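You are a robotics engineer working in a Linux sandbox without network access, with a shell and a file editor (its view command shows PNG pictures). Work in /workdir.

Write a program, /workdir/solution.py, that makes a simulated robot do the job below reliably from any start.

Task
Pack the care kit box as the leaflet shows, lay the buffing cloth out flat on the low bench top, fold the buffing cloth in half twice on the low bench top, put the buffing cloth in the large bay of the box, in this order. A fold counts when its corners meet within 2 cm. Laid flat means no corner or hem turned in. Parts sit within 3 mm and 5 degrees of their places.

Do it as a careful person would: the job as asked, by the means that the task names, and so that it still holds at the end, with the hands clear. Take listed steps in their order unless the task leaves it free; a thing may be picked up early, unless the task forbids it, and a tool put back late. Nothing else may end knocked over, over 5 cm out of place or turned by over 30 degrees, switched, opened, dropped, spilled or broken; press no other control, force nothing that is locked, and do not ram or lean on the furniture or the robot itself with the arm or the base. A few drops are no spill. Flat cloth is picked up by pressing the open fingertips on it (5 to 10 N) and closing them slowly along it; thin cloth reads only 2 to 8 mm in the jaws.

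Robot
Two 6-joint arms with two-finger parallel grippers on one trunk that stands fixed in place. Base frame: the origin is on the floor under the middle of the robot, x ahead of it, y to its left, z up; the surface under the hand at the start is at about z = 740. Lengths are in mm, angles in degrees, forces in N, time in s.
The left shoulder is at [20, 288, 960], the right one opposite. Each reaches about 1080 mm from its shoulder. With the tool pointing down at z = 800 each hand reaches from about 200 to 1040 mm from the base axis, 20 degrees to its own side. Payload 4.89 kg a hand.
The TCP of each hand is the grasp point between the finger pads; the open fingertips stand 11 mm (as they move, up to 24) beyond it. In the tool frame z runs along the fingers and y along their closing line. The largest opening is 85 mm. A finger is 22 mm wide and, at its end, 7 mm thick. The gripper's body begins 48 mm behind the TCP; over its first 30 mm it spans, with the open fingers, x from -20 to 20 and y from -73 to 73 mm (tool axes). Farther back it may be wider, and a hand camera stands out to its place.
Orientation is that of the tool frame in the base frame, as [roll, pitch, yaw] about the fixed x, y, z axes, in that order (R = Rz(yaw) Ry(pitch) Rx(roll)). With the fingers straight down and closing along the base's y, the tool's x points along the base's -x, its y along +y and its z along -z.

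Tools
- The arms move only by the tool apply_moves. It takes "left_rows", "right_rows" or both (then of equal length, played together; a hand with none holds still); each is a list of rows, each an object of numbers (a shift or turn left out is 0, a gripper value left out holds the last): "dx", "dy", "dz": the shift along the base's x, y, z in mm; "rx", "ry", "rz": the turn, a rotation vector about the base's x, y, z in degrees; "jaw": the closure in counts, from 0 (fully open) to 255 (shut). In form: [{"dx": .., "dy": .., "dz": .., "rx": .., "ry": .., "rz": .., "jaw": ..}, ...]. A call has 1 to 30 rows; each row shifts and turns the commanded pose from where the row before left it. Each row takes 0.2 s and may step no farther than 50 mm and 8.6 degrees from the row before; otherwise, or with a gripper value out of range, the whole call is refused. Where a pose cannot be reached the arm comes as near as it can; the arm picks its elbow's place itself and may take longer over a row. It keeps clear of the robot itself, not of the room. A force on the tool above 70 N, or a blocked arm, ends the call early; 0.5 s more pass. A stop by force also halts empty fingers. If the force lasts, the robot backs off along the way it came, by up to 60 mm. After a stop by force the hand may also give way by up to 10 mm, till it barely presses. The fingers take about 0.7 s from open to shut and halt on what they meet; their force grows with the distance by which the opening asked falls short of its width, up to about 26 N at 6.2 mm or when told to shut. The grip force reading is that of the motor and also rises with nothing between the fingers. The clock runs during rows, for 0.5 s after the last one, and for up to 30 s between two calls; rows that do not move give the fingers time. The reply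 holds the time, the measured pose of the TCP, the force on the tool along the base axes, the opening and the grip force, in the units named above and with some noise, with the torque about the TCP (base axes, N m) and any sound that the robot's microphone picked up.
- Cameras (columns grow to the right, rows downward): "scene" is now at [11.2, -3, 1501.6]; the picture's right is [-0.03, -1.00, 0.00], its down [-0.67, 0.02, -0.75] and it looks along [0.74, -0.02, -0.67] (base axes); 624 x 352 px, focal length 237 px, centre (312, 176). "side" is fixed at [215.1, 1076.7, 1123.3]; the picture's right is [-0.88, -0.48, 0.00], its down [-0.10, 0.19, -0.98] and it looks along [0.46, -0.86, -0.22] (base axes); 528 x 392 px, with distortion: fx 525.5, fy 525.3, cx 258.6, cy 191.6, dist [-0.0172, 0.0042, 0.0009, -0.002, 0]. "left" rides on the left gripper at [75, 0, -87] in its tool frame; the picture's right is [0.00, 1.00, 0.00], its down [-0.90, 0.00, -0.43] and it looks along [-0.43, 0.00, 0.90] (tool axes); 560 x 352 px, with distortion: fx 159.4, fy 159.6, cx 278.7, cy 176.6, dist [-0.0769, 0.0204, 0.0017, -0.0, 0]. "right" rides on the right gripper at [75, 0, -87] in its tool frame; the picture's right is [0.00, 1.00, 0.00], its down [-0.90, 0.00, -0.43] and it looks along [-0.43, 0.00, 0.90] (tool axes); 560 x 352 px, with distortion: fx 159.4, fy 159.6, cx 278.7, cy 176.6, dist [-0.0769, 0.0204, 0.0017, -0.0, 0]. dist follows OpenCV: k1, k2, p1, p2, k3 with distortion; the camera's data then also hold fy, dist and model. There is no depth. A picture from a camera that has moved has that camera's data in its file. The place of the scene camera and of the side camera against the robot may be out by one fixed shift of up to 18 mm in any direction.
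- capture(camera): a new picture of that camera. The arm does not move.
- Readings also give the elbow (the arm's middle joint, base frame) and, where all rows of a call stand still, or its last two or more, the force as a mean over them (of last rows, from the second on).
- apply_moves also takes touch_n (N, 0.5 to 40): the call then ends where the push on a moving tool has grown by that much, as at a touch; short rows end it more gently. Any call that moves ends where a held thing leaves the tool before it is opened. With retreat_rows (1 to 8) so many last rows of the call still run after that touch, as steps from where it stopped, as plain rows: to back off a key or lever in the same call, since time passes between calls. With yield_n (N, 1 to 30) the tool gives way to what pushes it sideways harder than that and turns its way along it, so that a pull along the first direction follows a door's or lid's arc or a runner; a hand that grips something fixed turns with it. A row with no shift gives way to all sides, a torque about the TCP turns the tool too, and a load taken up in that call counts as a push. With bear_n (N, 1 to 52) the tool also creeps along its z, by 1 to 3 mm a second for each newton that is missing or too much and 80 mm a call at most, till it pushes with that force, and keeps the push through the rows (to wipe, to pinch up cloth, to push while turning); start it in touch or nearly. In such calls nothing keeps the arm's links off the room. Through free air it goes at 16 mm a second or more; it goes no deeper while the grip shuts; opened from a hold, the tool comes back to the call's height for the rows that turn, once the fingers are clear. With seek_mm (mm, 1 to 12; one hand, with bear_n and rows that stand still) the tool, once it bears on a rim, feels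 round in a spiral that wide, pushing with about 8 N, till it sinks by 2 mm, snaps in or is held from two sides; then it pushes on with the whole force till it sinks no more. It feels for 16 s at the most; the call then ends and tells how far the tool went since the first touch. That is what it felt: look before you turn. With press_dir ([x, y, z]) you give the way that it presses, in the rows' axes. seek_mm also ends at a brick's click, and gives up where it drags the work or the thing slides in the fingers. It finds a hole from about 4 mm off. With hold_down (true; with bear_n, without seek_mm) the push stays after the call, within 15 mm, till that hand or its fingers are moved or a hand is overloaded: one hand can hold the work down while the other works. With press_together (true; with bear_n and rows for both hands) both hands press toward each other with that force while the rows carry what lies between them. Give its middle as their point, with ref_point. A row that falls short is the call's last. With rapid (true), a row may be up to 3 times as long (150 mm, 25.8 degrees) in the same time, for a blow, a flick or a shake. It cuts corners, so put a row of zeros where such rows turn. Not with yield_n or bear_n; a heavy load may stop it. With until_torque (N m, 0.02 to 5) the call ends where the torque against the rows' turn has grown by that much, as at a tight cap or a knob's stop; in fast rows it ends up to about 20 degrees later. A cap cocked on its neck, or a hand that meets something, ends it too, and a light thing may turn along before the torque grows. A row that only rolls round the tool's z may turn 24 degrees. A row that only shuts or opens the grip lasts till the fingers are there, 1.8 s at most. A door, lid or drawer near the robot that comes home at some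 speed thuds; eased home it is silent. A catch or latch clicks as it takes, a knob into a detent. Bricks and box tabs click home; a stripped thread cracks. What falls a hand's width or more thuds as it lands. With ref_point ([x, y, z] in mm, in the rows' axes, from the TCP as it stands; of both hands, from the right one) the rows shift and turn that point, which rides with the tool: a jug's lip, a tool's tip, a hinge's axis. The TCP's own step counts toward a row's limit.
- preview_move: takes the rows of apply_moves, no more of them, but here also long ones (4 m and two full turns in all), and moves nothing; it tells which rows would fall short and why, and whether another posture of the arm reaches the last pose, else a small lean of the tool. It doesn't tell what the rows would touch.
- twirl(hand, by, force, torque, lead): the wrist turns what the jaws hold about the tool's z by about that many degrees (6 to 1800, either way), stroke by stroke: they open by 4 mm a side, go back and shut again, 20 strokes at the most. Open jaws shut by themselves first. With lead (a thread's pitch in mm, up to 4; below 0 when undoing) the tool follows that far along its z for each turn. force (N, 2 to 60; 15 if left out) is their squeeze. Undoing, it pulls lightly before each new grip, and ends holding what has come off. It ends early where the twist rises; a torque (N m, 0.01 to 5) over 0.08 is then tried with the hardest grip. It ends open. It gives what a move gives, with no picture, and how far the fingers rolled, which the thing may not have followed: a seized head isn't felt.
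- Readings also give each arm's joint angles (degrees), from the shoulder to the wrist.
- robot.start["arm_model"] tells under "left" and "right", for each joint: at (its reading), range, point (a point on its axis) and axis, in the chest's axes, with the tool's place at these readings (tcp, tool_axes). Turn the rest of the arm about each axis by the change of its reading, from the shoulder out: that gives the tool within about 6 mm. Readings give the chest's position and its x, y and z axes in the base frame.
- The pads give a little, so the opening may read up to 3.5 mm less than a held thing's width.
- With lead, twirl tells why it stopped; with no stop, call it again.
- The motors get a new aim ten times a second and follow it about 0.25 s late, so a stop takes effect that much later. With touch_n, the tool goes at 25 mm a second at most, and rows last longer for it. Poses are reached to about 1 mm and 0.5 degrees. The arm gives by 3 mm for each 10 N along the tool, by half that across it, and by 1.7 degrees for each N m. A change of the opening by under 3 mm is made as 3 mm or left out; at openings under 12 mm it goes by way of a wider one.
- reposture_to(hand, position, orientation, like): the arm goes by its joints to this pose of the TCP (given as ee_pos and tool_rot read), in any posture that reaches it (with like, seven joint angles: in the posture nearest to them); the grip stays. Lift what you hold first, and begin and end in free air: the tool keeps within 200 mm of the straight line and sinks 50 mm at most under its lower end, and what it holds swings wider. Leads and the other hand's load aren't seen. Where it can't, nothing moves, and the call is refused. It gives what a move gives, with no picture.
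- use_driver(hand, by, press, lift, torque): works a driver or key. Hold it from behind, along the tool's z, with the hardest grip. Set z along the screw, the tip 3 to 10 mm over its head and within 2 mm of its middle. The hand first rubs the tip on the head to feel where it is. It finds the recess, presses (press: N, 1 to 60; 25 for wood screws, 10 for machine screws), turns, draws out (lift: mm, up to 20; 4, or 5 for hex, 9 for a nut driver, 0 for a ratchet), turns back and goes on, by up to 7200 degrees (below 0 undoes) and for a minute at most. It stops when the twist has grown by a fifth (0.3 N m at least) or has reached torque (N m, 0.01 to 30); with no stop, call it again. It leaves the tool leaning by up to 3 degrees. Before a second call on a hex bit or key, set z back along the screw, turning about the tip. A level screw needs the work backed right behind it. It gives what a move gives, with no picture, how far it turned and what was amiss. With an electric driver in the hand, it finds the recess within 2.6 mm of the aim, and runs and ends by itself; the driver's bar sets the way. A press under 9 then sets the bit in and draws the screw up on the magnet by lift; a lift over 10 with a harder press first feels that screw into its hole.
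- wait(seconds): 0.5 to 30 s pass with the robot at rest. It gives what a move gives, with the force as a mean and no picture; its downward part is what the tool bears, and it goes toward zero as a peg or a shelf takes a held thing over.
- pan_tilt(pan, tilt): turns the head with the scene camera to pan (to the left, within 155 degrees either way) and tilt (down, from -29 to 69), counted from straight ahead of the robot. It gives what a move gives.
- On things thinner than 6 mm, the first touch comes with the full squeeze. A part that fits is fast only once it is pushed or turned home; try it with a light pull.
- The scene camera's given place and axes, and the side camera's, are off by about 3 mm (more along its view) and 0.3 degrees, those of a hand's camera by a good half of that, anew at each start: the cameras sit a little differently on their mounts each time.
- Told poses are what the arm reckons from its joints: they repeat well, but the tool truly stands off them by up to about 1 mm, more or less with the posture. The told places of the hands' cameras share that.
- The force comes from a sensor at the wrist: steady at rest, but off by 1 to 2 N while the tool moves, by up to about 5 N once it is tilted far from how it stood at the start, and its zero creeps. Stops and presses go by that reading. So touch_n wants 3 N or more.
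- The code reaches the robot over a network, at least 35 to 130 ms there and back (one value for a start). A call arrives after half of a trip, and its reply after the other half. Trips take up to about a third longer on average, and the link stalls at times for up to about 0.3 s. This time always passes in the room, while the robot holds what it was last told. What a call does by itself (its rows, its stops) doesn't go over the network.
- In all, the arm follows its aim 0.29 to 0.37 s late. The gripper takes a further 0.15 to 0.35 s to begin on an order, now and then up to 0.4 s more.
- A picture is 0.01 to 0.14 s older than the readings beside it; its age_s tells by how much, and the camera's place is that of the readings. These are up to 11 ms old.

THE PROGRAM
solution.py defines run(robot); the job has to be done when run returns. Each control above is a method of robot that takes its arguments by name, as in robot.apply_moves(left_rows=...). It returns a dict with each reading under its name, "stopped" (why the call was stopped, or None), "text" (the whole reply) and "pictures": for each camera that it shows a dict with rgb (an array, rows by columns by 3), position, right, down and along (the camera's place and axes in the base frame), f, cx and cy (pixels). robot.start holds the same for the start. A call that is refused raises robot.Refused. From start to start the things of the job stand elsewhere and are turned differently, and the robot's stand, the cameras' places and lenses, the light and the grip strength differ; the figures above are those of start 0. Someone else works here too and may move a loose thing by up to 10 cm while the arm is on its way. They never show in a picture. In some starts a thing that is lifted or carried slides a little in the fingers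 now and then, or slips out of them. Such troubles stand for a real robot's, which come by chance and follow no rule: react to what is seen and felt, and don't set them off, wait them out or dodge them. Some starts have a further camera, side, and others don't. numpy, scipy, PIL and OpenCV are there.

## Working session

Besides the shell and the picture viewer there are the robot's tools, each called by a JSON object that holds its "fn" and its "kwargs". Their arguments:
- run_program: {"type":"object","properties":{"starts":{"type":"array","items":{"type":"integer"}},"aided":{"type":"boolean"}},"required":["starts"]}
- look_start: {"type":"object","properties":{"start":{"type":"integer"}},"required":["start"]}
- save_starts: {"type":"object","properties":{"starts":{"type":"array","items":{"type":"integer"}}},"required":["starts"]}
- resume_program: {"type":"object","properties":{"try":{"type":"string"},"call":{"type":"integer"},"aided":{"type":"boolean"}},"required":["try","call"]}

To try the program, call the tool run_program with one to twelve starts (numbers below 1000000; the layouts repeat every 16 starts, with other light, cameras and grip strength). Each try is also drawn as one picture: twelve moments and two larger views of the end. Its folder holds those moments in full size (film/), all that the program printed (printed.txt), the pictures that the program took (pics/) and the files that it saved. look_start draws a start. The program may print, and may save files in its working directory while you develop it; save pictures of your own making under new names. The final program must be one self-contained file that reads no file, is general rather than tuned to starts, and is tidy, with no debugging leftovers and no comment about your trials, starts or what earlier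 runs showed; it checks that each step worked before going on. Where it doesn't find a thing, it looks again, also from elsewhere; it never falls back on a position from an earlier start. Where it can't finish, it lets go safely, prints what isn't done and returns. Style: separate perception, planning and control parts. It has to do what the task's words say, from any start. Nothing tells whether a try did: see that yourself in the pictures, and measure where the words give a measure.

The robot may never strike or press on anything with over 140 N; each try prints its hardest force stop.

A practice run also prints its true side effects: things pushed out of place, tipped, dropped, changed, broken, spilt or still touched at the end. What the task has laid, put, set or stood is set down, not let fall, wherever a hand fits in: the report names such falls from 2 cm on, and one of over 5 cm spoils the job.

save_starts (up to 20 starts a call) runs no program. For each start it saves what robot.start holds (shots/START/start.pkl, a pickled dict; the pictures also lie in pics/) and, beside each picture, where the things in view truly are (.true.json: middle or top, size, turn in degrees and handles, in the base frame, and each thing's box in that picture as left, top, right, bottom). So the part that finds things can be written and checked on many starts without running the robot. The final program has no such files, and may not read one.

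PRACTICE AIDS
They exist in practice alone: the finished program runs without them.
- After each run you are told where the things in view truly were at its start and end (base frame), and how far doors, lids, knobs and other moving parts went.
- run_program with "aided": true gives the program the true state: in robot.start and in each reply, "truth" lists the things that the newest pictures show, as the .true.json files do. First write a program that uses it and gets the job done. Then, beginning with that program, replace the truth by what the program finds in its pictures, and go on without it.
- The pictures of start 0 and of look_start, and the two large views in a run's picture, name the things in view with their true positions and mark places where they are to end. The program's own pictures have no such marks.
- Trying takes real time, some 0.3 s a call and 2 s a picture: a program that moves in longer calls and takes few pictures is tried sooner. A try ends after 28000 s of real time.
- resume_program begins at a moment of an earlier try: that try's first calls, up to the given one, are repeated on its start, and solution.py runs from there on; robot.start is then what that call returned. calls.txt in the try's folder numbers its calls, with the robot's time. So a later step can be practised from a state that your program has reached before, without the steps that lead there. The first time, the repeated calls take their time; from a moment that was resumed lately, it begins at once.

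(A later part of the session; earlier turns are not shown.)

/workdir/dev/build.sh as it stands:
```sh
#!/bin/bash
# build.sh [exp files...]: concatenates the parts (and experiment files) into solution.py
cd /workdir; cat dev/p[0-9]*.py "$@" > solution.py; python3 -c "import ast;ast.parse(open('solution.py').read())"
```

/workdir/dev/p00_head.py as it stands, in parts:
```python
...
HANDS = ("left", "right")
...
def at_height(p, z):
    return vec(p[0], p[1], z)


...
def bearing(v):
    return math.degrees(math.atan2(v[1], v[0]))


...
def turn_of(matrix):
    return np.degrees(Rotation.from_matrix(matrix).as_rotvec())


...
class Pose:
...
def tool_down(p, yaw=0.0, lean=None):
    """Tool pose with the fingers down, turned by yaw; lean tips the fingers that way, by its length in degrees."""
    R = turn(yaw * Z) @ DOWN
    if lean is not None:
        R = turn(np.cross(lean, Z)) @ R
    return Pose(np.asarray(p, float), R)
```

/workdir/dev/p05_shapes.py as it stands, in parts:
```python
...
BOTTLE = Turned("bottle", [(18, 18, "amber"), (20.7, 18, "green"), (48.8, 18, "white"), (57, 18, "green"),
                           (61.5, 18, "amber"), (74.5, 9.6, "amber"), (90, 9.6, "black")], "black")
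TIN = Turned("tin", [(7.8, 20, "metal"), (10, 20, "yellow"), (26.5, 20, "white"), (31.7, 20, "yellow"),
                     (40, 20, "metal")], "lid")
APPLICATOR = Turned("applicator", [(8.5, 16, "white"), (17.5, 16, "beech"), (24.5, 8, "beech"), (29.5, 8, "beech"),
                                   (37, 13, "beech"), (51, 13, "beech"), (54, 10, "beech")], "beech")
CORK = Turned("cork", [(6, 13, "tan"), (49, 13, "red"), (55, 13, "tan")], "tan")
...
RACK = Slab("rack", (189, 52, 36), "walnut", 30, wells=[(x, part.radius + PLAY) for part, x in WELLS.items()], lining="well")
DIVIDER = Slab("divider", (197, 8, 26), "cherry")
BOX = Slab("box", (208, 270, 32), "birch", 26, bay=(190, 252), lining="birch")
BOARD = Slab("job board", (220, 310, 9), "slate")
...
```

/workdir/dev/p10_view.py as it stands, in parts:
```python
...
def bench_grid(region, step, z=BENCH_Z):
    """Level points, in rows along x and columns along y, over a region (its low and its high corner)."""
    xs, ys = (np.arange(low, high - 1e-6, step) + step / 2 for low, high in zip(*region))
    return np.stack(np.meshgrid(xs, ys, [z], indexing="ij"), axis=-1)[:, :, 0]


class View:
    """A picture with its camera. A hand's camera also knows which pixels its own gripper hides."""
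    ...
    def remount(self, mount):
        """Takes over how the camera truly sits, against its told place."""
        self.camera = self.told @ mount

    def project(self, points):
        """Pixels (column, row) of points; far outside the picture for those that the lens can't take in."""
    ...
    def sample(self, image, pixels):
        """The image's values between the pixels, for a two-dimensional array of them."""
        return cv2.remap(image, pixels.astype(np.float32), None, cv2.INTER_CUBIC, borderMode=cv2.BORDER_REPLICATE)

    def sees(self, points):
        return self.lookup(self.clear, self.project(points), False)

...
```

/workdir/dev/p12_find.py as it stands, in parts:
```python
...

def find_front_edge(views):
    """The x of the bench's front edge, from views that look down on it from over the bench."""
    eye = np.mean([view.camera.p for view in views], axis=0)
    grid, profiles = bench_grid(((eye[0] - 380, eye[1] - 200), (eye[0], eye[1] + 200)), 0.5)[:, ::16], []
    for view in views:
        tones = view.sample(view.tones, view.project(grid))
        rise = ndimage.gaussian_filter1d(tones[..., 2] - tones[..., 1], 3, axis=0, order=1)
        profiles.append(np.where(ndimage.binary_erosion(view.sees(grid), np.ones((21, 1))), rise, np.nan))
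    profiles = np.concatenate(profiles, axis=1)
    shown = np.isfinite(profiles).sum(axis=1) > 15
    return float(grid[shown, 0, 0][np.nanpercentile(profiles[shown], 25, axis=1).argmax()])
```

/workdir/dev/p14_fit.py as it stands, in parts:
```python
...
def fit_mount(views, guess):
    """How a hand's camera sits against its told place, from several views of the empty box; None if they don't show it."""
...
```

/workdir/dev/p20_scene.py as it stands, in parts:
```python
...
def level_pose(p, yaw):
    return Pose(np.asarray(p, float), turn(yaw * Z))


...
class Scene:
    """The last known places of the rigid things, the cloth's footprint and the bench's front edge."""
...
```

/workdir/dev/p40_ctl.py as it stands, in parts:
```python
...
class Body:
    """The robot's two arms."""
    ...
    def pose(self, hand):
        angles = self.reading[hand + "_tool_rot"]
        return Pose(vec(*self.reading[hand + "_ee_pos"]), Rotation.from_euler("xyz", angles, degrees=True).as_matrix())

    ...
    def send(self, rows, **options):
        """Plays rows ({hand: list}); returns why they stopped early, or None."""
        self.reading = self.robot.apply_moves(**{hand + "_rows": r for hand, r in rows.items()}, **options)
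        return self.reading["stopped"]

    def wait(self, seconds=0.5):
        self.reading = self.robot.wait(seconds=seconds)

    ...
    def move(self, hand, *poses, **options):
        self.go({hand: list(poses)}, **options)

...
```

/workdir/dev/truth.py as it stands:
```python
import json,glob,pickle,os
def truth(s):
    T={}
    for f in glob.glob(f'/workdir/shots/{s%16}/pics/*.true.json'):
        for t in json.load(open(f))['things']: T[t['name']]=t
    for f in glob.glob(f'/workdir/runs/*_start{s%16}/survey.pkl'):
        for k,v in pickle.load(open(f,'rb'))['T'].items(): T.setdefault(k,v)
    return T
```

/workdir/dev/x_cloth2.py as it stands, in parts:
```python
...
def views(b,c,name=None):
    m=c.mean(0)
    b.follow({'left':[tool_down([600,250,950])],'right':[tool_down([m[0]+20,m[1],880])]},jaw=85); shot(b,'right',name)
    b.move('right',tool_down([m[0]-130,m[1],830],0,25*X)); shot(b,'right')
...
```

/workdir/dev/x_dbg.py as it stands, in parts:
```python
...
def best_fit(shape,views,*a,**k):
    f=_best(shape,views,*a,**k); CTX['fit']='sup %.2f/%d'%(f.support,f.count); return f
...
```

```bash
cd /workdir && for s in 13 9; do echo == $s; grep -v '^   ' runs/028_start$s/log.txt | grep -v -e '^refit_box' -e '^refit_part' -e locate | cut -c1-200 | head -75; done
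```

```text
== 13
calibrate left True [1.0 1.4 1.4][0.04 0.11 0.17] front 614.2182841431171 (1.6s)
slide_box  (0.4s)
calibrate right True [-0.2 1.0 0.9][0.05 0.17 0.02] front 475.6236274365708 (1.6s)
plan_move divider fit tool [671.2 -482.1 783.7] z[0.01 0.00 -1.00] x[-0.08 -1.00 -0.00] open 28 hold [0.0 0.0 18.9] goal [705.6 89.4 758.9] yaw 89.90 tilt 0.0 (0.1s)
take [-0.08 0.00 19.54][-0.06 -0.06 -0.15] (0.1s)
in_hand [-1.30 -0.43 19.69][-0.09 -0.15 -0.25] sup 0.95/18 (0.0s)
sight_seat [705.3 89.8 759.0] yaw 90.00 tilt 0.0 (0.2s)
in_hand [-1.40 -0.29 19.77][-0.07 -0.20 -0.15] sup 0.89/17 (0.0s)
sight_seat [705.4 89.9 759.0] yaw 89.99 tilt 0.0 (0.2s)
lower False off [0.15 -0.25 27.81] (0.0s)
in_hand [-1.29 -0.45 19.84][-0.08 -0.25 -0.18] sup 0.84/16 (0.0s)
sight_seat [705.4 89.7 759.0] yaw 90.01 tilt 0.0 (0.2s)
lower True off [0.38 0.56 2.29] (0.0s)
fit_in True (0.6s)
is_seated divider True [705.6 89.7 756.9] yaw 90.00 tilt 0.3 TRUE [706 89 759] y-90 t0 (0.0s)
pack divider DONE t=146 (2.2s)
plan_move rack fit tool [741.4 -487.6 790.8] z[0.01 -0.00 -1.00] x[-0.08 -1.00 0.00] open 72 hold [0.0 0.0 24.4] goal [674.4 89.7 764.0] yaw 90.01 tilt 0.0 (0.1s)
take [-0.33 0.00 24.81][0.12 0.07 -0.04] (0.2s)
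!! fit_in FAILED a hand was stopped on its way
plan_move rack fit tool [740.4 -487.4 791.1] z[0.00 -0.00 -1.00] x[-0.08 -1.00 0.00] open 72 hold [0.0 0.0 24.4] goal [674.4 89.7 764.0] yaw 90.01 tilt 0.0 (0.1s)
take [-0.19 0.00 24.19][-0.02 0.21 0.18] (0.1s)
in_hand [-0.88 0.89 24.04][0.02 -0.09 0.16] sup 0.88/72 (0.1s)
sight_seat [675.4 89.3 764.4] yaw 90.10 tilt 0.0 (0.2s)
in_hand [-0.99 1.02 24.36][-0.02 -0.25 0.14] sup 0.87/71 (0.1s)
sight_seat [675.5 89.4 764.3] yaw 90.04 tilt 0.0 (0.2s)
lower False off [0.78 -0.40 25.63] (0.0s)
in_hand [-1.27 0.67 24.19][-0.10 -0.28 0.06] sup 0.89/73 (0.1s)
sight_seat [675.1 89.3 764.4] yaw 90.05 tilt 0.0 (0.2s)
lower True off [-0.21 0.13 5.49] (0.0s)
fit_in True (0.7s)
is_seated rack True [675.0 89.2 763.0] yaw 90.15 tilt 0.3 TRUE [675 89 764] y90 t0 (0.0s)
pack rack DONE t=258 (24.4s)
plan_move bottle fit tool [861.2 -501.9 811.9] z[-0.01 0.00 -1.00] x[-1.00 -0.00 0.01] open 56 hold [0.0 0.0 17.7] goal [675.3 20.8 796.3] yaw -89.85 tilt 0.3 (0.5s)
take [-0.01 0.00 18.20][0.29 0.26 -0.00] (0.2s)
in_hand [0.52 0.81 18.20][0.16 0.12 -0.00] sup 0.80/49 (0.1s)
sight_seat [675.2 21.3 796.8] yaw 90.21 tilt 0.3 (0.2s)
in_hand [0.36 0.95 18.16][0.22 -0.08 -0.00] sup 0.78/46 (0.1s)
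sight_seat [675.0 21.4 796.7] yaw 90.24 tilt 0.4 (0.2s)
lower False off [0.39 -0.76 16.53] (0.0s)
in_hand [0.47 0.87 18.12][0.22 -0.20 -0.00] sup 0.75/44 (0.1s)
sight_seat [675.0 21.0 796.8] yaw 90.31 tilt 0.4 (0.2s)
lower False off [-0.18 -0.12 16.50] (0.0s)
in_hand [0.45 0.69 18.03][0.19 -0.30 -0.00] sup 0.75/44 (0.1s)
sight_seat [675.0 21.2 796.9] yaw 90.26 tilt 0.4 (0.2s)
lower False off [-0.07 -0.46 16.34] (0.0s)
in_hand [0.54 0.91 17.99][0.14 -0.41 -0.00] sup 0.82/50 (0.1s)
sight_seat [675.2 21.2 797.1] yaw 90.18 tilt 0.4 (0.2s)
lower False off [-0.20 -0.82 16.59] (0.0s)
in_hand [0.65 0.88 18.02][0.12 -0.52 -0.00] sup 0.84/51 (0.1s)
sight_seat [675.3 20.9 797.1] yaw 90.24 tilt 0.4 (0.2s)
lower False off [-0.11 -0.15 16.21] (0.0s)
fit_in False (1.4s)
in_hand [-0.13 -0.15 18.19][0.30 0.29 -0.00] sup 0.75/46 (0.1s)
set_down  (0.1s)
!! pack FAILED the bottle is not in its place (the bottle wasn't found)
== 9
calibrate left True [-0.6 -0.5 0.7][-0.15 -0.01 0.01] front 545.0419796154819 (1.7s)
slide_box  (0.4s)
calibrate right True [2.1 1.7 1.1][0.11 0.14 -0.18] front 580.558894028806 (1.7s)
plan_move divider set tool [702.9 -600.3 778.5] z[0.03 0.00 -1.00] x[-0.06 1.00 0.00] open 21 hold [-80.0 0.0 18.9] goal [700.6 -150.0 753.0] yaw -135.00 tilt 0.0 (0.8s)
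take [80.67 0.00 18.17][0.16 0.26 0.31] (0.1s)
in_hand [80.66 -0.22 18.12][0.14 0.27 -0.01] sup 1.00/20 (0.0s)
set_down  (0.1s)
plan_move divider fit tool [701.3 -149.7 769.9] z[0.00 -0.01 -1.00] x[-0.71 -0.70 0.00] open 28 hold [0.0 0.0 18.9] goal [637.8 91.5 757.0] yaw -89.88 tilt 0.0 (0.1s)
take [0.41 0.00 18.93][-0.17 -0.15 -0.17] (0.1s)
in_hand [3.25 0.41 23.72][-0.27 -3.58 -0.08] sup 0.90/28 (0.0s)
sight_seat [637.9 91.6 757.4] yaw 90.11 tilt 0.0 (0.2s)
in_hand [3.21 0.70 23.76][-0.37 -3.58 -0.04] sup 0.97/30 (0.0s)
sight_seat [638.1 91.5 757.5] yaw 90.08 tilt 0.0 (0.2s)
lower False off [-0.53 -0.04 25.19] (0.0s)
in_hand [2.97 0.57 23.80][-0.47 -3.59 -0.12] sup 0.97/28 (0.0s)
sight_seat [638.1 91.6 757.3] yaw 90.10 tilt 0.0 (0.1s)
lower False off [-0.11 0.20 23.68] (0.0s)
in_hand [2.64 0.52 23.89][-0.47 -3.64 -0.11] sup 1.00/31 (0.0s)
sight_seat [638.1 91.6 757.3] yaw 90.09 tilt 0.0 (0.2s)
lower False off [-0.26 1.15 21.86] (0.0s)
in_hand [2.56 0.59 23.99][-0.49 -3.70 -0.06] sup 1.00/31 (0.0s)
sight_seat [638.1 91.5 757.4] yaw 90.08 tilt 0.0 (0.2s)
lower False off [0.03 -0.17 23.02] (0.0s)
in_hand [2.71 0.74 24.06][-0.54 -3.72 -0.04] sup 1.00/31 (0.0s)
sight_seat [638.3 91.6 757.6] yaw 90.09 tilt 0.0 (0.2s)
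lower False off [0.04 0.02 22.51] (0.0s)
fit_in False (1.1s)
in_hand [-0.74 0.06 19.15][-0.17 -0.29 -0.08] sup 1.00/18 (0.0s)
set_down  (0.1s)
plan_move divider fit tool [694.2 -156.7 769.7] z[0.00 -0.01 -1.00] x[-0.71 -0.71 0.00] open 28 hold [0.0 0.0 18.9] goal [638.3 91.6 757.6] yaw -89.91 tilt 0.0 (0.1s)
take [-0.16 0.00 19.41][0.01 -0.01 0.21] (0.1s)
in_hand [-0.14 0.58 19.34][0.06 0.04 0.20] sup 0.89/16 (0.0s)
sight_seat [638.1 91.5 757.3] yaw 90.10 tilt 0.0 (0.2s)
in_hand [-0.20 0.49 19.26][0.05 0.11 -0.01] sup 0.94/15 (0.0s)
sight_seat [637.9 91.4 757.2] yaw 90.11 tilt 0.0 (0.1s)
lower False off [-0.48 0.43 24.21] (0.0s)
in_hand [-0.42 0.89 19.19][0.08 0.16 -0.00] sup 0.89/17 (0.0s)
sight_seat [638.2 91.6 757.4] yaw 90.12 tilt 0.0 (0.1s)
lower False off [-0.75 0.33 24.59] (0.0s)
in_hand [-0.71 1.05 19.13][0.10 0.20 0.03] sup 0.84/16 (0.0s)
sight_seat [638.0 91.4 757.2] yaw 90.10 tilt 0.0 (0.1s)
lower False off [0.17 0.14 23.14] (0.0s)
in_hand [-0.62 1.16 19.07][0.10 0.24 -0.02] sup 0.89/16 (0.0s)
sight_seat [638.0 91.4 757.2] yaw 90.08 tilt 0.0 (0.1s)
lower False off [-0.52 -0.48 22.52] (0.0s)
in_hand [-0.19 1.18 18.99][0.11 0.29 -0.01] sup 0.89/16 (0.0s)
sight_seat [638.3 91.5 757.2] yaw 90.05 tilt 0.0 (0.1s)
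lower False off [0.05 0.06 21.58] (0.0s)
fit_in False (1.0s)
in_hand [-0.11 -0.22 19.51][-0.01 -0.08 0.14] sup 0.89/16 (0.0s)
set_down  (0.1s)
plan_move divider fit tool [705.7 -144.6 769.8] z[0.01 -0.01 -1.00] x[-0.70 -0.71 0.00] open 28 hold [0.0 0.0 18.9] goal [638.3 91.5 757.2] yaw -89.95 tilt 0.0 (0.1s)
take [-0.27 0.00 18.29][0.06 -0.03 0.33] (0.1s)
in_hand [-0.17 0.65 18.27][0.11 -0.01 0.24] sup 1.00/18 (0.0s)
sight_seat [637.9 91.5 757.3] yaw 90.10 tilt 0.0 (0.1s)
in_hand [-0.16 0.86 18.24][0.12 0.03 0.09] sup 0.89/16 (0.0s)
sight_seat [638.2 91.5 757.1] yaw 90.07 tilt 0.0 (0.1s)
lower False off [-0.06 -0.09 26.37] (0.0s)
in_hand [-0.03 1.02 18.15][0.13 0.09 0.07] sup 0.94/17 (0.0s)
sight_seat [638.2 91.7 757.2] yaw 90.08 tilt 0.0 (0.1s)
lower False off [0.13 0.08 27.10] (0.0s)
in_hand [-0.12 1.13 18.07][0.12 0.16 0.02] sup 0.89/16 (0.0s)
sight_seat [638.2 91.8 757.4] yaw 90.07 tilt 0.0 (0.2s)
lower False off [-0.41 -0.31 26.58] (0.0s)
in_hand [-0.16 1.24 18.00][0.12 0.21 -0.02] sup 0.94/17 (0.0s)
sight_seat [638.2 91.8 757.2] yaw 90.03 tilt 0.0 (0.1s)
lower True off [0.36 -0.98 1.21] (0.0s)
fit_in True (0.8s)
is_seated divider True [637.6 91.8 755.6] yaw 90.02 tilt 0.6 TRUE [637 91 759] y90 t0 (0.0s)
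pack divider DONE t=308 (10.6s)
plan_move rack fit tool [742.5 -473.2 789.5] z[0.00 0.00 -1.00] x[-0.06 1.00 0.00] open 60 hold [-14.0 0.0 24.4] goal [607.2 91.7 762.2] yaw 90.03 tilt 0.0 (0.1s)
take [-14.08 0.00 24.93][-0.18 0.01 -0.17] (0.2s)
in_hand [-13.75 -0.20 31.44][-0.17 4.73 -0.06] sup 0.93/86 (0.1s)
sight_seat [604.2 92.1 764.4] yaw 90.00 tilt 0.0 (0.2s)
in_hand [-13.78 -0.08 31.42][-0.12 4.60 -0.07] sup 0.91/85 (0.1s)
```

```bash
cd /workdir && cat > dev/e21.py <<'EOF'
def run(robot):
    body=Body(robot); out=open('log.txt','w')
    def show(tag):
        r=body.reading; print(tag,r['time_s'],r['right_ee_pos'],r['right_tool_rot'],r['right_joint angles'],file=out,flush=True)
    body.move('right',tool_down((700,0,900),90)); show('start')
    for i in range(4): body.send({'right':[{},{}]}); show('zero')
    for i in range(10): body.send({'right':[{'dy':0.3},{}]}); show('y+0.3')
    for i in range(10): body.send({'right':[{'dy':-0.3},{}]}); show('y-0.3')
    for i in range(8): body.send({'right':[{'dx':0.3},{}]}); show('x+0.3')
    for i in range(8): body.send({'right':[{'dz':-1},{}]}); show('z-1')
    for i in range(6): body.send({'right':[{'dz':-3},{}]}); show('z-3')
    for i in range(6): body.send({'right':[{'dz':3},{}]}); show('z+3')
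    for i in range(6): body.send({'right':[{'dz':-3},{}]},touch_n=3); show('z-3 touch')
    for i in range(4): body.send({'right':[{'dz':-1}]*3+[{}]*5}); show('z-1x3+5 still')
    for i in range(4): body.wait(0.5); show('wait')
EOF
dev/build.sh dev/e21.py
```

```text
(no output)
```

{"fn": "run_program", "kwargs": {"starts": [3]}}

```text
start 3: the program ran to its end; ended at 83 s after 67 calls; force stops 0; side effects: none; picture: runs/029_start3/film.png
truly, at the start (base frame, mm): care kit box middle [863.0, 101.0, 756.0], turned 163.0 degrees; box divider middle [657.0, -458.0, 765.0], turned -90.0 degrees; well rack middle [741.0, -392.0, 767.0], turned -86.0 degrees; board oil bottle middle [827.0, -380.0, 794.0], turned 50.0 degrees; beeswax tin middle [830.0, -444.0, 769.0], turned -6.0 degrees; wax applicator middle [909.0, -534.0, 776.0], turned 166.0 degrees; sanding cork middle [746.0, -596.0, 753.0], turned 180.0 degrees; buffing cloth middle [849.0, -192.0, 758.0], its own corners [[732.0, -212.0, 741.0], [841.0, -217.0, 741.0], [972.0, -114.0, 741.0], [828.0, -244.0, 773.0]], 20% lying open; low bench top top [1010.0, -150.0, 740.0], turned -90.0 degrees; large bay of the box top [872.0, 130.0, 746.0], turned 163.0 degrees; care kit job board middle [782.0, -458.0, 750.0], turned -90.0 degrees
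truly, at the end (base frame, mm): care kit box middle [863.0, 101.0, 756.0], turned 163.0 degrees; box divider middle [657.0, -458.0, 765.0], turned -90.0 degrees; well rack middle [741.0, -392.0, 767.0], turned -86.0 degrees; board oil bottle middle [827.0, -380.0, 794.0], turned 50.0 degrees; beeswax tin middle [830.0, -444.0, 769.0], turned -6.0 degrees; wax applicator middle [909.0, -534.0, 776.0], turned 166.0 degrees; sanding cork middle [746.0, -596.0, 753.0], turned 180.0 degrees; buffing cloth middle [849.0, -192.0, 758.0], its own corners [[732.0, -212.0, 741.0], [841.0, -217.0, 741.0], [972.0, -114.0, 741.0], [828.0, -244.0, 773.0]], 20% lying open; low bench top top [1010.0, -150.0, 740.0], turned -90.0 degrees; large bay of the box top [872.0, 130.0, 746.0], turned 163.0 degrees
```

```bash
cd /workdir && cat runs/029_start3/log.txt
```

```text
start 3.3 [700.6, -0.3, 899.9] [180.0, -0.1, -90.0] [23.2, 42.2, 0.0, 67.6, 109.8, 90.0, -66.9]
zero 4.4 [700.6, -0.4, 899.9] [180.0, 0.0, -90.0] [23.1, 42.1, 0.0, 67.7, 109.9, 90.0, -66.8]
zero 5.6 [700.6, -0.4, 899.9] [180.0, 0.0, -90.0] [23.1, 42.1, 0.0, 67.7, 109.9, 90.0, -66.8]
zero 6.7 [700.6, -0.4, 899.9] [180.0, 0.0, -90.0] [23.1, 42.1, 0.0, 67.7, 109.9, 90.0, -66.8]
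zero 7.8 [700.6, -0.4, 899.9] [180.0, 0.0, -90.0] [23.1, 42.1, 0.0, 67.7, 109.9, 90.0, -66.8]
y+0.3 9.0 [700.6, -0.4, 899.9] [180.0, 0.0, -90.0] [23.1, 42.1, 0.0, 67.7, 109.9, 90.0, -66.8]
y+0.3 10.1 [700.6, -0.4, 899.9] [180.0, 0.0, -90.0] [23.1, 42.1, 0.0, 67.7, 109.9, 90.0, -66.8]
y+0.3 11.2 [700.3, 0.5, 899.7] [180.0, 0.0, -90.0] [23.2, 42.2, 0.0, 67.6, 109.8, 90.0, -66.7]
y+0.3 12.4 [700.3, 0.5, 899.8] [180.0, 0.0, -90.0] [23.2, 42.2, 0.0, 67.6, 109.8, 90.0, -66.7]
y+0.3 13.5 [700.3, 0.5, 899.8] [180.0, 0.0, -90.0] [23.2, 42.2, 0.0, 67.6, 109.8, 90.0, -66.7]
y+0.3 14.6 [700.6, 1.4, 899.9] [180.0, 0.0, -90.0] [23.3, 42.3, 0.0, 67.4, 109.7, 90.0, -66.7]
y+0.3 15.8 [700.6, 1.4, 899.9] [180.0, 0.0, -90.0] [23.3, 42.3, 0.0, 67.4, 109.7, 90.0, -66.7]
y+0.3 16.9 [700.6, 1.4, 899.9] [180.0, 0.0, -90.0] [23.3, 42.3, 0.0, 67.4, 109.8, 90.0, -66.7]
y+0.3 18.0 [700.5, 2.6, 900.0] [180.0, 0.0, -90.0] [23.4, 42.4, 0.0, 67.3, 109.7, 90.0, -66.6]
y+0.3 19.3 [700.5, 2.6, 900.0] [180.0, 0.0, -90.0] [23.4, 42.4, 0.0, 67.3, 109.7, 90.0, -66.6]
y-0.3 20.4 [700.5, 2.6, 900.0] [180.0, 0.0, -90.0] [23.4, 42.4, 0.0, 67.3, 109.7, 90.0, -66.6]
y-0.3 21.5 [700.5, 2.6, 900.0] [180.0, 0.0, -90.0] [23.4, 42.4, 0.0, 67.3, 109.7, 90.0, -66.6]
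y-0.3 22.7 [700.6, 1.4, 899.9] [180.0, 0.0, -90.0] [23.3, 42.3, 0.0, 67.4, 109.7, 90.0, -66.7]
y-0.3 23.8 [700.6, 1.4, 899.8] [180.0, 0.0, -90.0] [23.3, 42.3, 0.0, 67.4, 109.7, 90.0, -66.7]
y-0.3 24.9 [700.6, 1.4, 899.8] [180.0, 0.0, -90.0] [23.3, 42.3, 0.0, 67.4, 109.7, 90.0, -66.7]
y-0.3 26.1 [700.6, 0.5, 899.8] [180.0, 0.0, -90.0] [23.2, 42.2, 0.0, 67.6, 109.8, 90.0, -66.7]
y-0.3 27.2 [700.6, 0.5, 899.8] [180.0, 0.0, -90.0] [23.2, 42.2, 0.0, 67.6, 109.8, 90.0, -66.7]
y-0.3 28.3 [700.6, 0.5, 899.8] [180.0, 0.0, -90.0] [23.2, 42.2, 0.0, 67.6, 109.8, 90.0, -66.7]
y-0.3 29.5 [700.4, -0.5, 899.9] [180.0, 0.0, -90.0] [23.1, 42.1, 0.0, 67.8, 109.9, 90.0, -66.8]
y-0.3 30.6 [700.4, -0.4, 899.9] [180.0, 0.0, -90.0] [23.1, 42.1, 0.0, 67.7, 109.9, 90.0, -66.8]
x+0.3 31.7 [700.4, -0.4, 899.9] [180.0, 0.0, -90.0] [23.1, 42.1, 0.0, 67.7, 109.9, 90.0, -66.8]
x+0.3 32.9 [701.4, -0.6, 900.0] [180.0, 0.0, -90.0] [23.1, 42.2, 0.0, 67.5, 109.8, 90.0, -66.8]
x+0.3 34.0 [701.4, -0.5, 900.0] [180.0, 0.0, -90.0] [23.1, 42.2, 0.0, 67.6, 109.8, 90.0, -66.8]
x+0.3 35.1 [701.4, -0.6, 900.0] [180.0, 0.0, -90.0] [23.1, 42.2, 0.0, 67.6, 109.8, 90.0, -66.8]
x+0.3 36.3 [702.4, -0.6, 899.9] [180.0, 0.0, -90.0] [23.1, 42.4, 0.0, 67.4, 109.7, 90.0, -66.9]
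x+0.3 37.4 [702.4, -0.6, 900.0] [180.0, 0.0, -90.0] [23.1, 42.3, 0.0, 67.4, 109.7, 90.0, -66.9]
x+0.3 38.5 [702.4, -0.6, 899.9] [180.0, 0.0, -90.0] [23.1, 42.3, 0.0, 67.4, 109.7, 90.0, -66.9]
x+0.3 39.7 [703.5, -0.5, 899.8] [180.0, 0.0, -90.0] [23.0, 42.5, 0.0, 67.1, 109.6, 90.0, -66.9]
z-1 40.8 [703.4, -0.6, 898.9] [180.0, 0.0, -90.0] [23.0, 42.5, 0.0, 67.2, 109.7, 90.0, -66.9]
z-1 42.0 [703.3, -0.7, 897.9] [180.0, 0.0, -90.0] [23.0, 42.6, 0.0, 67.3, 109.9, 90.0, -66.9]
z-1 43.1 [703.4, -0.6, 897.0] [180.0, 0.0, -90.0] [23.0, 42.6, 0.0, 67.4, 110.0, 90.0, -66.9]
z-1 44.2 [703.4, -0.7, 895.9] [180.0, 0.0, -90.0] [23.0, 42.7, 0.0, 67.4, 110.1, 90.0, -66.9]
z-1 45.4 [703.3, -0.7, 894.8] [180.0, 0.0, -90.0] [23.0, 42.7, 0.0, 67.5, 110.2, 90.0, -66.9]
z-1 46.5 [703.3, -0.8, 894.0] [180.0, 0.0, -90.0] [23.0, 42.8, 0.0, 67.6, 110.3, 90.0, -66.9]
z-1 47.6 [703.3, -0.7, 892.7] [180.0, 0.0, -90.0] [23.0, 42.8, 0.0, 67.6, 110.5, 90.0, -66.9]
z-1 48.8 [703.4, -0.9, 891.8] [180.0, 0.0, -90.0] [23.0, 42.9, 0.0, 67.7, 110.6, 90.0, -66.9]
z-3 49.9 [703.4, -0.6, 888.4] [180.0, 0.0, -90.0] [23.0, 43.0, 0.0, 67.9, 110.9, 90.0, -66.9]
z-3 51.0 [703.3, -0.7, 885.6] [180.0, 0.0, -90.0] [23.0, 43.2, 0.0, 68.1, 111.3, 90.0, -66.9]
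z-3 52.1 [703.2, -0.7, 882.4] [180.0, 0.0, -90.0] [23.0, 43.4, 0.0, 68.3, 111.6, 90.0, -66.9]
z-3 53.3 [703.5, -0.7, 879.8] [180.0, 0.0, -90.0] [23.0, 43.5, 0.0, 68.5, 112.0, 90.0, -66.9]
z-3 54.4 [703.3, -0.7, 876.6] [180.0, 0.0, -90.0] [23.0, 43.7, 0.0, 68.6, 112.3, 90.0, -66.9]
z-3 55.6 [703.6, -0.6, 873.8] [180.0, 0.0, -90.0] [23.0, 43.8, 0.0, 68.8, 112.6, 90.0, -66.9]
z+3 56.7 [703.7, -0.7, 876.7] [180.0, 0.0, -90.0] [23.0, 43.7, 0.0, 68.6, 112.3, 90.0, -66.9]
z+3 57.8 [703.5, -0.8, 879.8] [180.0, 0.0, -90.0] [23.0, 43.5, 0.0, 68.4, 111.9, 90.0, -66.9]
z+3 59.0 [703.4, -0.7, 883.0] [180.0, 0.0, -90.0] [23.0, 43.3, 0.0, 68.2, 111.6, 90.0, -66.9]
z+3 60.1 [703.7, -0.6, 885.8] [180.0, 0.0, -90.0] [23.0, 43.2, 0.0, 68.1, 111.3, 90.0, -66.9]
z+3 61.2 [703.4, -0.6, 888.7] [180.0, 0.0, -90.0] [23.0, 43.0, 0.0, 67.9, 110.9, 90.0, -66.9]
z+3 62.4 [703.4, -0.7, 891.9] [180.0, 0.0, -90.0] [23.0, 42.9, 0.0, 67.7, 110.6, 90.0, -66.9]
z-3 touch 63.5 [703.5, -0.6, 888.5] [180.0, 0.0, -90.0] [23.0, 43.0, 0.0, 67.9, 110.9, 90.0, -66.9]
z-3 touch 64.6 [703.4, -0.6, 885.6] [180.0, 0.0, -90.0] [23.0, 43.2, 0.0, 68.1, 111.3, 90.0, -66.9]
z-3 touch 65.8 [703.5, -0.6, 882.6] [180.0, 0.0, -90.0] [23.0, 43.4, 0.0, 68.3, 111.6, 90.0, -66.9]
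z-3 touch 66.9 [703.4, -0.7, 879.7] [180.0, 0.0, -90.0] [23.0, 43.5, 0.0, 68.4, 112.0, 90.0, -66.9]
z-3 touch 68.0 [703.5, -0.5, 876.4] [180.0, 0.0, -90.0] [23.0, 43.7, 0.0, 68.6, 112.3, 90.0, -66.9]
z-3 touch 69.2 [703.4, -0.5, 873.9] [180.0, 0.0, -90.0] [23.0, 43.8, 0.0, 68.8, 112.6, 90.0, -66.9]
z-1x3+5 still 71.6 [702.6, -0.8, 871.0] [180.0, 0.0, -90.0] [23.1, 43.9, 0.0, 69.1, 113.0, 90.0, -66.9]
z-1x3+5 still 73.9 [703.3, -0.5, 867.8] [180.0, 0.0, -90.0] [23.1, 44.1, 0.0, 69.1, 113.3, 90.0, -66.9]
z-1x3+5 still 76.2 [703.2, -0.5, 865.0] [180.0, 0.0, -90.0] [23.1, 44.3, 0.0, 69.3, 113.6, 90.0, -66.9]
z-1x3+5 still 78.6 [703.4, -0.6, 861.6] [180.0, 0.0, -90.0] [23.1, 44.5, 0.0, 69.5, 114.0, 90.0, -66.9]
wait 79.7 [703.4, -0.6, 861.5] [180.0, 0.0, -90.0] [23.1, 44.5, 0.0, 69.5, 114.0, 90.0, -66.9]
wait 80.8 [703.4, -0.6, 861.5] [180.0, 0.0, -90.0] [23.1, 44.5, 0.0, 69.5, 114.0, 90.0, -66.9]
wait 82.0 [703.4, -0.6, 861.5] [180.0, 0.0, -90.0] [23.1, 44.5, 0.0, 69.5, 114.0, 90.0, -66.9]
wait 83.1 [703.4, -0.6, 861.5] [180.0, 0.0, -90.0] [23.1, 44.5, 0.0, 69.5, 114.0, 90.0, -66.9]
```

```bash
cd /workdir && cat >> dev/lib.py <<'EOF'
def loadviews(run):
    out={}; f=open(f'/workdir/runs/{run}/views.pkl','rb')
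    while True:
        try: e=pickle.load(f)
        except EOFError: return out
        v=View(e['pic'],e['mount'] and Pose(*e['mount']),Pose(*e['tool']),e['opening']); v.e=e; v.tool=Pose(*e['tool']); out[e['n']]=v
SHAPES={s.name:s for s in (DIVIDER,RACK,BOTTLE,TIN,APPLICATOR,CORK,BOX,BOARD)}
def scene_of(v):
    sc=Scene(); sc.front=v.e['front']; sc.places={SHAPES[k]:Pose(*p) for k,p in v.e['places'].items()}; sc.packed=[SHAPES[k] for k in v.e['packed']]; return sc
def save(name,ims,cols=None):
    if isinstance(ims,list):
        cols=cols or len(ims); h=max(i.shape[0] for i in ims); w=max(i.shape[1] for i in ims)
        ims=[cv2.copyMakeBorder(i,0,h-i.shape[0],0,w-i.shape[1],0) for i in ims]
        while len(ims)%cols: ims.append(0*ims[0])
        ims=np.vstack([np.hstack(ims[i:i+cols]) for i in range(0,len(ims),cols)])
    cv2.imwrite('/tmp/'+name+'.png',ims)
bgr=lambda v: np.ascontiguousarray(v.rgb[...,::-1].astype('u1'))
EOF
cat > /tmp/a.py <<'EOF'
exec(open('/workdir/dev/lib.py').read())
ims=[]
for r in ('028_start2','028_start9'):
    V=loadviews(r); ks=list(V)
    print(V[ks[0]].e['pic']['position'],V[ks[0]].e['pic']['right'],V[ks[0]].e['pic'].keys())
    ims+=[bgr(V[k]) for k in (ks[0],ks[2],ks[5])]
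save('a',ims,3)
EOF
python3 /tmp/a.py
```

```text
[ 780.2  129.9 1078.7] [5.e-04 1.e+00 4.e-04] dict_keys(['position', 'right', 'down', 'along', 'f', 'cx', 'cy', 'fy', 'dist', 'model', 'age_s', 'rgb'])
[ 780.4  130.5 1078.5] [7.e-04 1.e+00 9.e-04] dict_keys(['position', 'right', 'down', 'along', 'f', 'cx', 'cy', 'fy', 'dist', 'model', 'age_s', 'rgb'])
```

View /tmp/a.png

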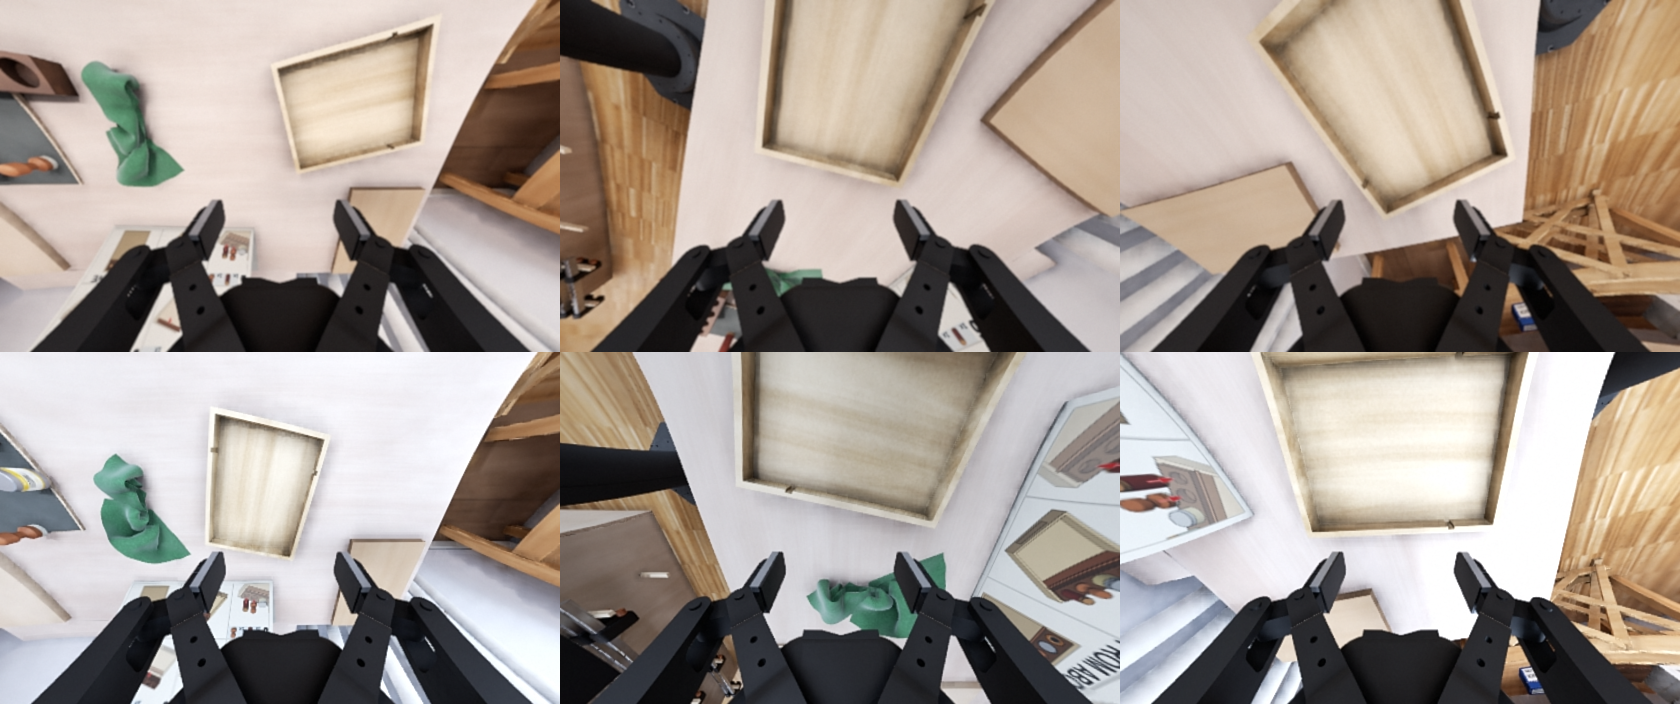

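```bash
cd /workdir && python3 - <<'EOF'
import re
p='dev/p12_find.py'; s=open(p).read()
i=s.index('def find_front_edge')
s=s[:i]+'''def benchness(view):
    """For each pixel: 1 where it has the bench top's colour, falling to 0 where it hasn't."""
    light, red, blue = np.moveaxis(view.tones, -1, 0)
    return np.exp(-(np.minimum(light + 0.15, 0) / 0.45) ** 2 - (red / 0.16) ** 2 - (blue / 0.2) ** 2).astype(np.float32)


def find_front_edge(views):
    """The x of the bench's front edge, from views that look down on it from over the bench; None if they don't show it."""
    eye = np.mean([view.camera.p for view in views], axis=0)
    grid, rises, counts = bench_grid(((400, eye[1] - 220), (eye[0], eye[1] + 120)), 0.5)[:, ::16], 0, 0
    for view in views:
        seen = ndimage.binary_erosion(view.sees(grid), np.ones((25, 1)))
        rises = rises + (seen * ndimage.gaussian_filter1d(view.sample(benchness(view), view.project(grid)), 6, axis=0, order=1)).sum(axis=1)
        counts = counts + seen.sum(axis=1)
    steps = 15 * rises / (counts + 10)
    return float(grid[steps.argmax(), 0, 0]) if steps.max() > 0.5 else None
'''
open(p,'w').write(s)
EOF
cat > /tmp/a.py <<'EOF'
exec(open('/workdir/dev/lib.py').read())
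for r in ('028_start2','028_start9','028_start3','028_start13'):
    V=loadviews(r); ks=list(V)
    for h in HANDS:
        vs=[v for v in V.values() if v.e['hand']==h and v.e['mount'] is None][-4:]
        if len(vs)<4: continue
        mid=vs[0].e['places']['box'][0]; R=vs[0].e['places']['box'][1]
        m=fit_mount(vs,level_pose(at_height(mid,756),bearing(R[:,0])))
        f0=find_front_edge(vs)
        for v in vs: v.remount(m)
        b=best_fit(BOX,vs,level_pose(at_height(mid,756),bearing(R[:,0])),(4,4,2,.05,.05,2))
        print(r,h,m.p.round(2),turn_of(m.R).round(2),f0,find_front_edge(vs),b.pose.p.round(2),[best_fit(BOX,[v],b.pose,(4,4,2,.05,.05,2)).pose.p.round(1) for v in vs])
EOF
python3 /tmp/a.py
```

```text
028_start2 left [ 0.24  1.14 -2.44] [-0.14  0.03 -0.1 ] 610.75 610.75 [787.44 272.53 755.98] [array([787.5, 272.7, 756. ]), array([787.5, 272.6, 756.1]), array([787.5, 272.4, 756.1]), array([787.3, 272.6, 755.7])]
028_start9 left [-0.55  1.32 -2.77] [-0.16  0.14 -0.29] 610.25 610.25 [858.4   90.09 755.99] [array([858.5,  90.2, 756. ]), array([858.4,  90.1, 755.8]), array([858.3,  90. , 756.1]), array([858.4,  90.3, 756. ])]
028_start9 right [ 2.08  2.63 -0.65] [ 0.13  0.2  -0.28] None None [705.71  91.65 755.97] [array([705.8,  91.8, 755.9]), array([705.4,  91.5, 756.1]), array([705.7,  91.7, 756.1]), array([705.7,  91.7, 755.9])]
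028_start3 left [-0.88  1.99 -1.52] [-0.18  0.27 -0.25] 608.25 608.25 [861.86 100.62 755.96] [array([862. , 100.7, 755.9]), array([861.8, 100.7, 755.8]), array([861.8, 100.5, 756.2]), array([861.9, 100.7, 756. ])]
028_start3 right [ 2.52  1.   -0.23] [-0.12 -0.01 -0.23] 610.25 610.25 [769.94  92.25 756.01] [array([769.9,  92.2, 756. ]), array([769.9,  92.3, 756. ]), array([769.9,  92.2, 755.9]), array([770. ,  92.3, 756.1])]
028_start13 left [ 1.03  2.39 -0.73] [0.04 0.11 0.17] 611.25 611.25 [824.72 147.42 755.97] [array([824.8, 147.5, 755.9]), array([824.7, 147.3, 755.9]), array([824.8, 147.4, 756.1]), array([824.6, 147.4, 756. ])]
028_start13 right [-0.17  1.09  0.74] [0.05 0.18 0.01] 610.25 610.25 [773.55  89.21 756.04] [array([773.6,  89.1, 755.7]), array([773.5,  89. , 756. ]), array([773.7,  89.4, 756.1]), array([773.7,  89.1, 756.4])]
```

```bash
cd /workdir && grep -n -B4 -A6 'FAILED a hand' runs/028_start13/log.txt | cut -c1-260 | head -30; grep -B3 'FAILED a hand' runs/028_start9/log.txt | cut -c1-260 | head -20; grep -c . runs/028_start9/calls.txt; grep -n -i 'left the\|slip' runs/028_start13/calls.txt | head -3; sed -n 85,88p runs/028_start13/calls.txt | cut -c1-300
```

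```text
135-   . 96 163.1 r[741.0 -487.8 791.2] o52.0/39 F[-0.2 -0.5 0.9]  
136-take [-0.33 0.00 24.81][0.12 0.07 -0.04] (0.2s)
137-   . 97 164.3 r[741.2 -487.6 806.0] o52.0/40 F[-0.3 -0.6 -2.3]  
138-   . 98 166.1 r[737.8 -453.6 878.8] o0.0/15 F[0.1 -0.8 0.2] T[0.13 -0.02 0.01]  stopped in row 5 (right hand): the held thing left the tool; the comma
139:!! fit_in FAILED a hand was stopped on its way
140-   . 99 167.5 l[470.1 469.8 980.1] o85.1/0 F[0.4 -0.8 0.0]  
141-   . 100 169.1 r[737.9 -453.8 878.8] o12.8/0 F[-0.0 -0.9 0.4]  
142-   . 101 170.5 r[737.6 -453.8 908.5] o12.8/0 F[-0.3 -0.3 0.1]  
143-   . 102 173.6 r[623.5 -64.5 942.9] o85.1/0 F[0.1 -0.8 -0.2]  
144-   view 103 right [588 -129 1030]
145-   . 104 176.0 r[623.1 -316.1 943.7] o85.1/0 F[0.0 0.2 0.5]  
take [0.43 0.00 18.43][-0.03 -0.01 -0.10] (0.2s)
   . 254 362.6 r[848.2 -561.5 825.3] o36.0/27 F[-0.6 -0.1 -1.4]  
   . 255 364.5 r[800.3 -445.0 880.3] o0.0/22 F[0.8 -0.5 -0.4] T[0.07 0.11 0.00]  stopped in row 6 (right hand): the held thing left the tool; the comma
!! fit_in FAILED a hand was stopped on its way
758
85 145.7 s apply_moves
86 146.0 s capture
87 149.4 s apply_moves
88 149.6 s capture
```

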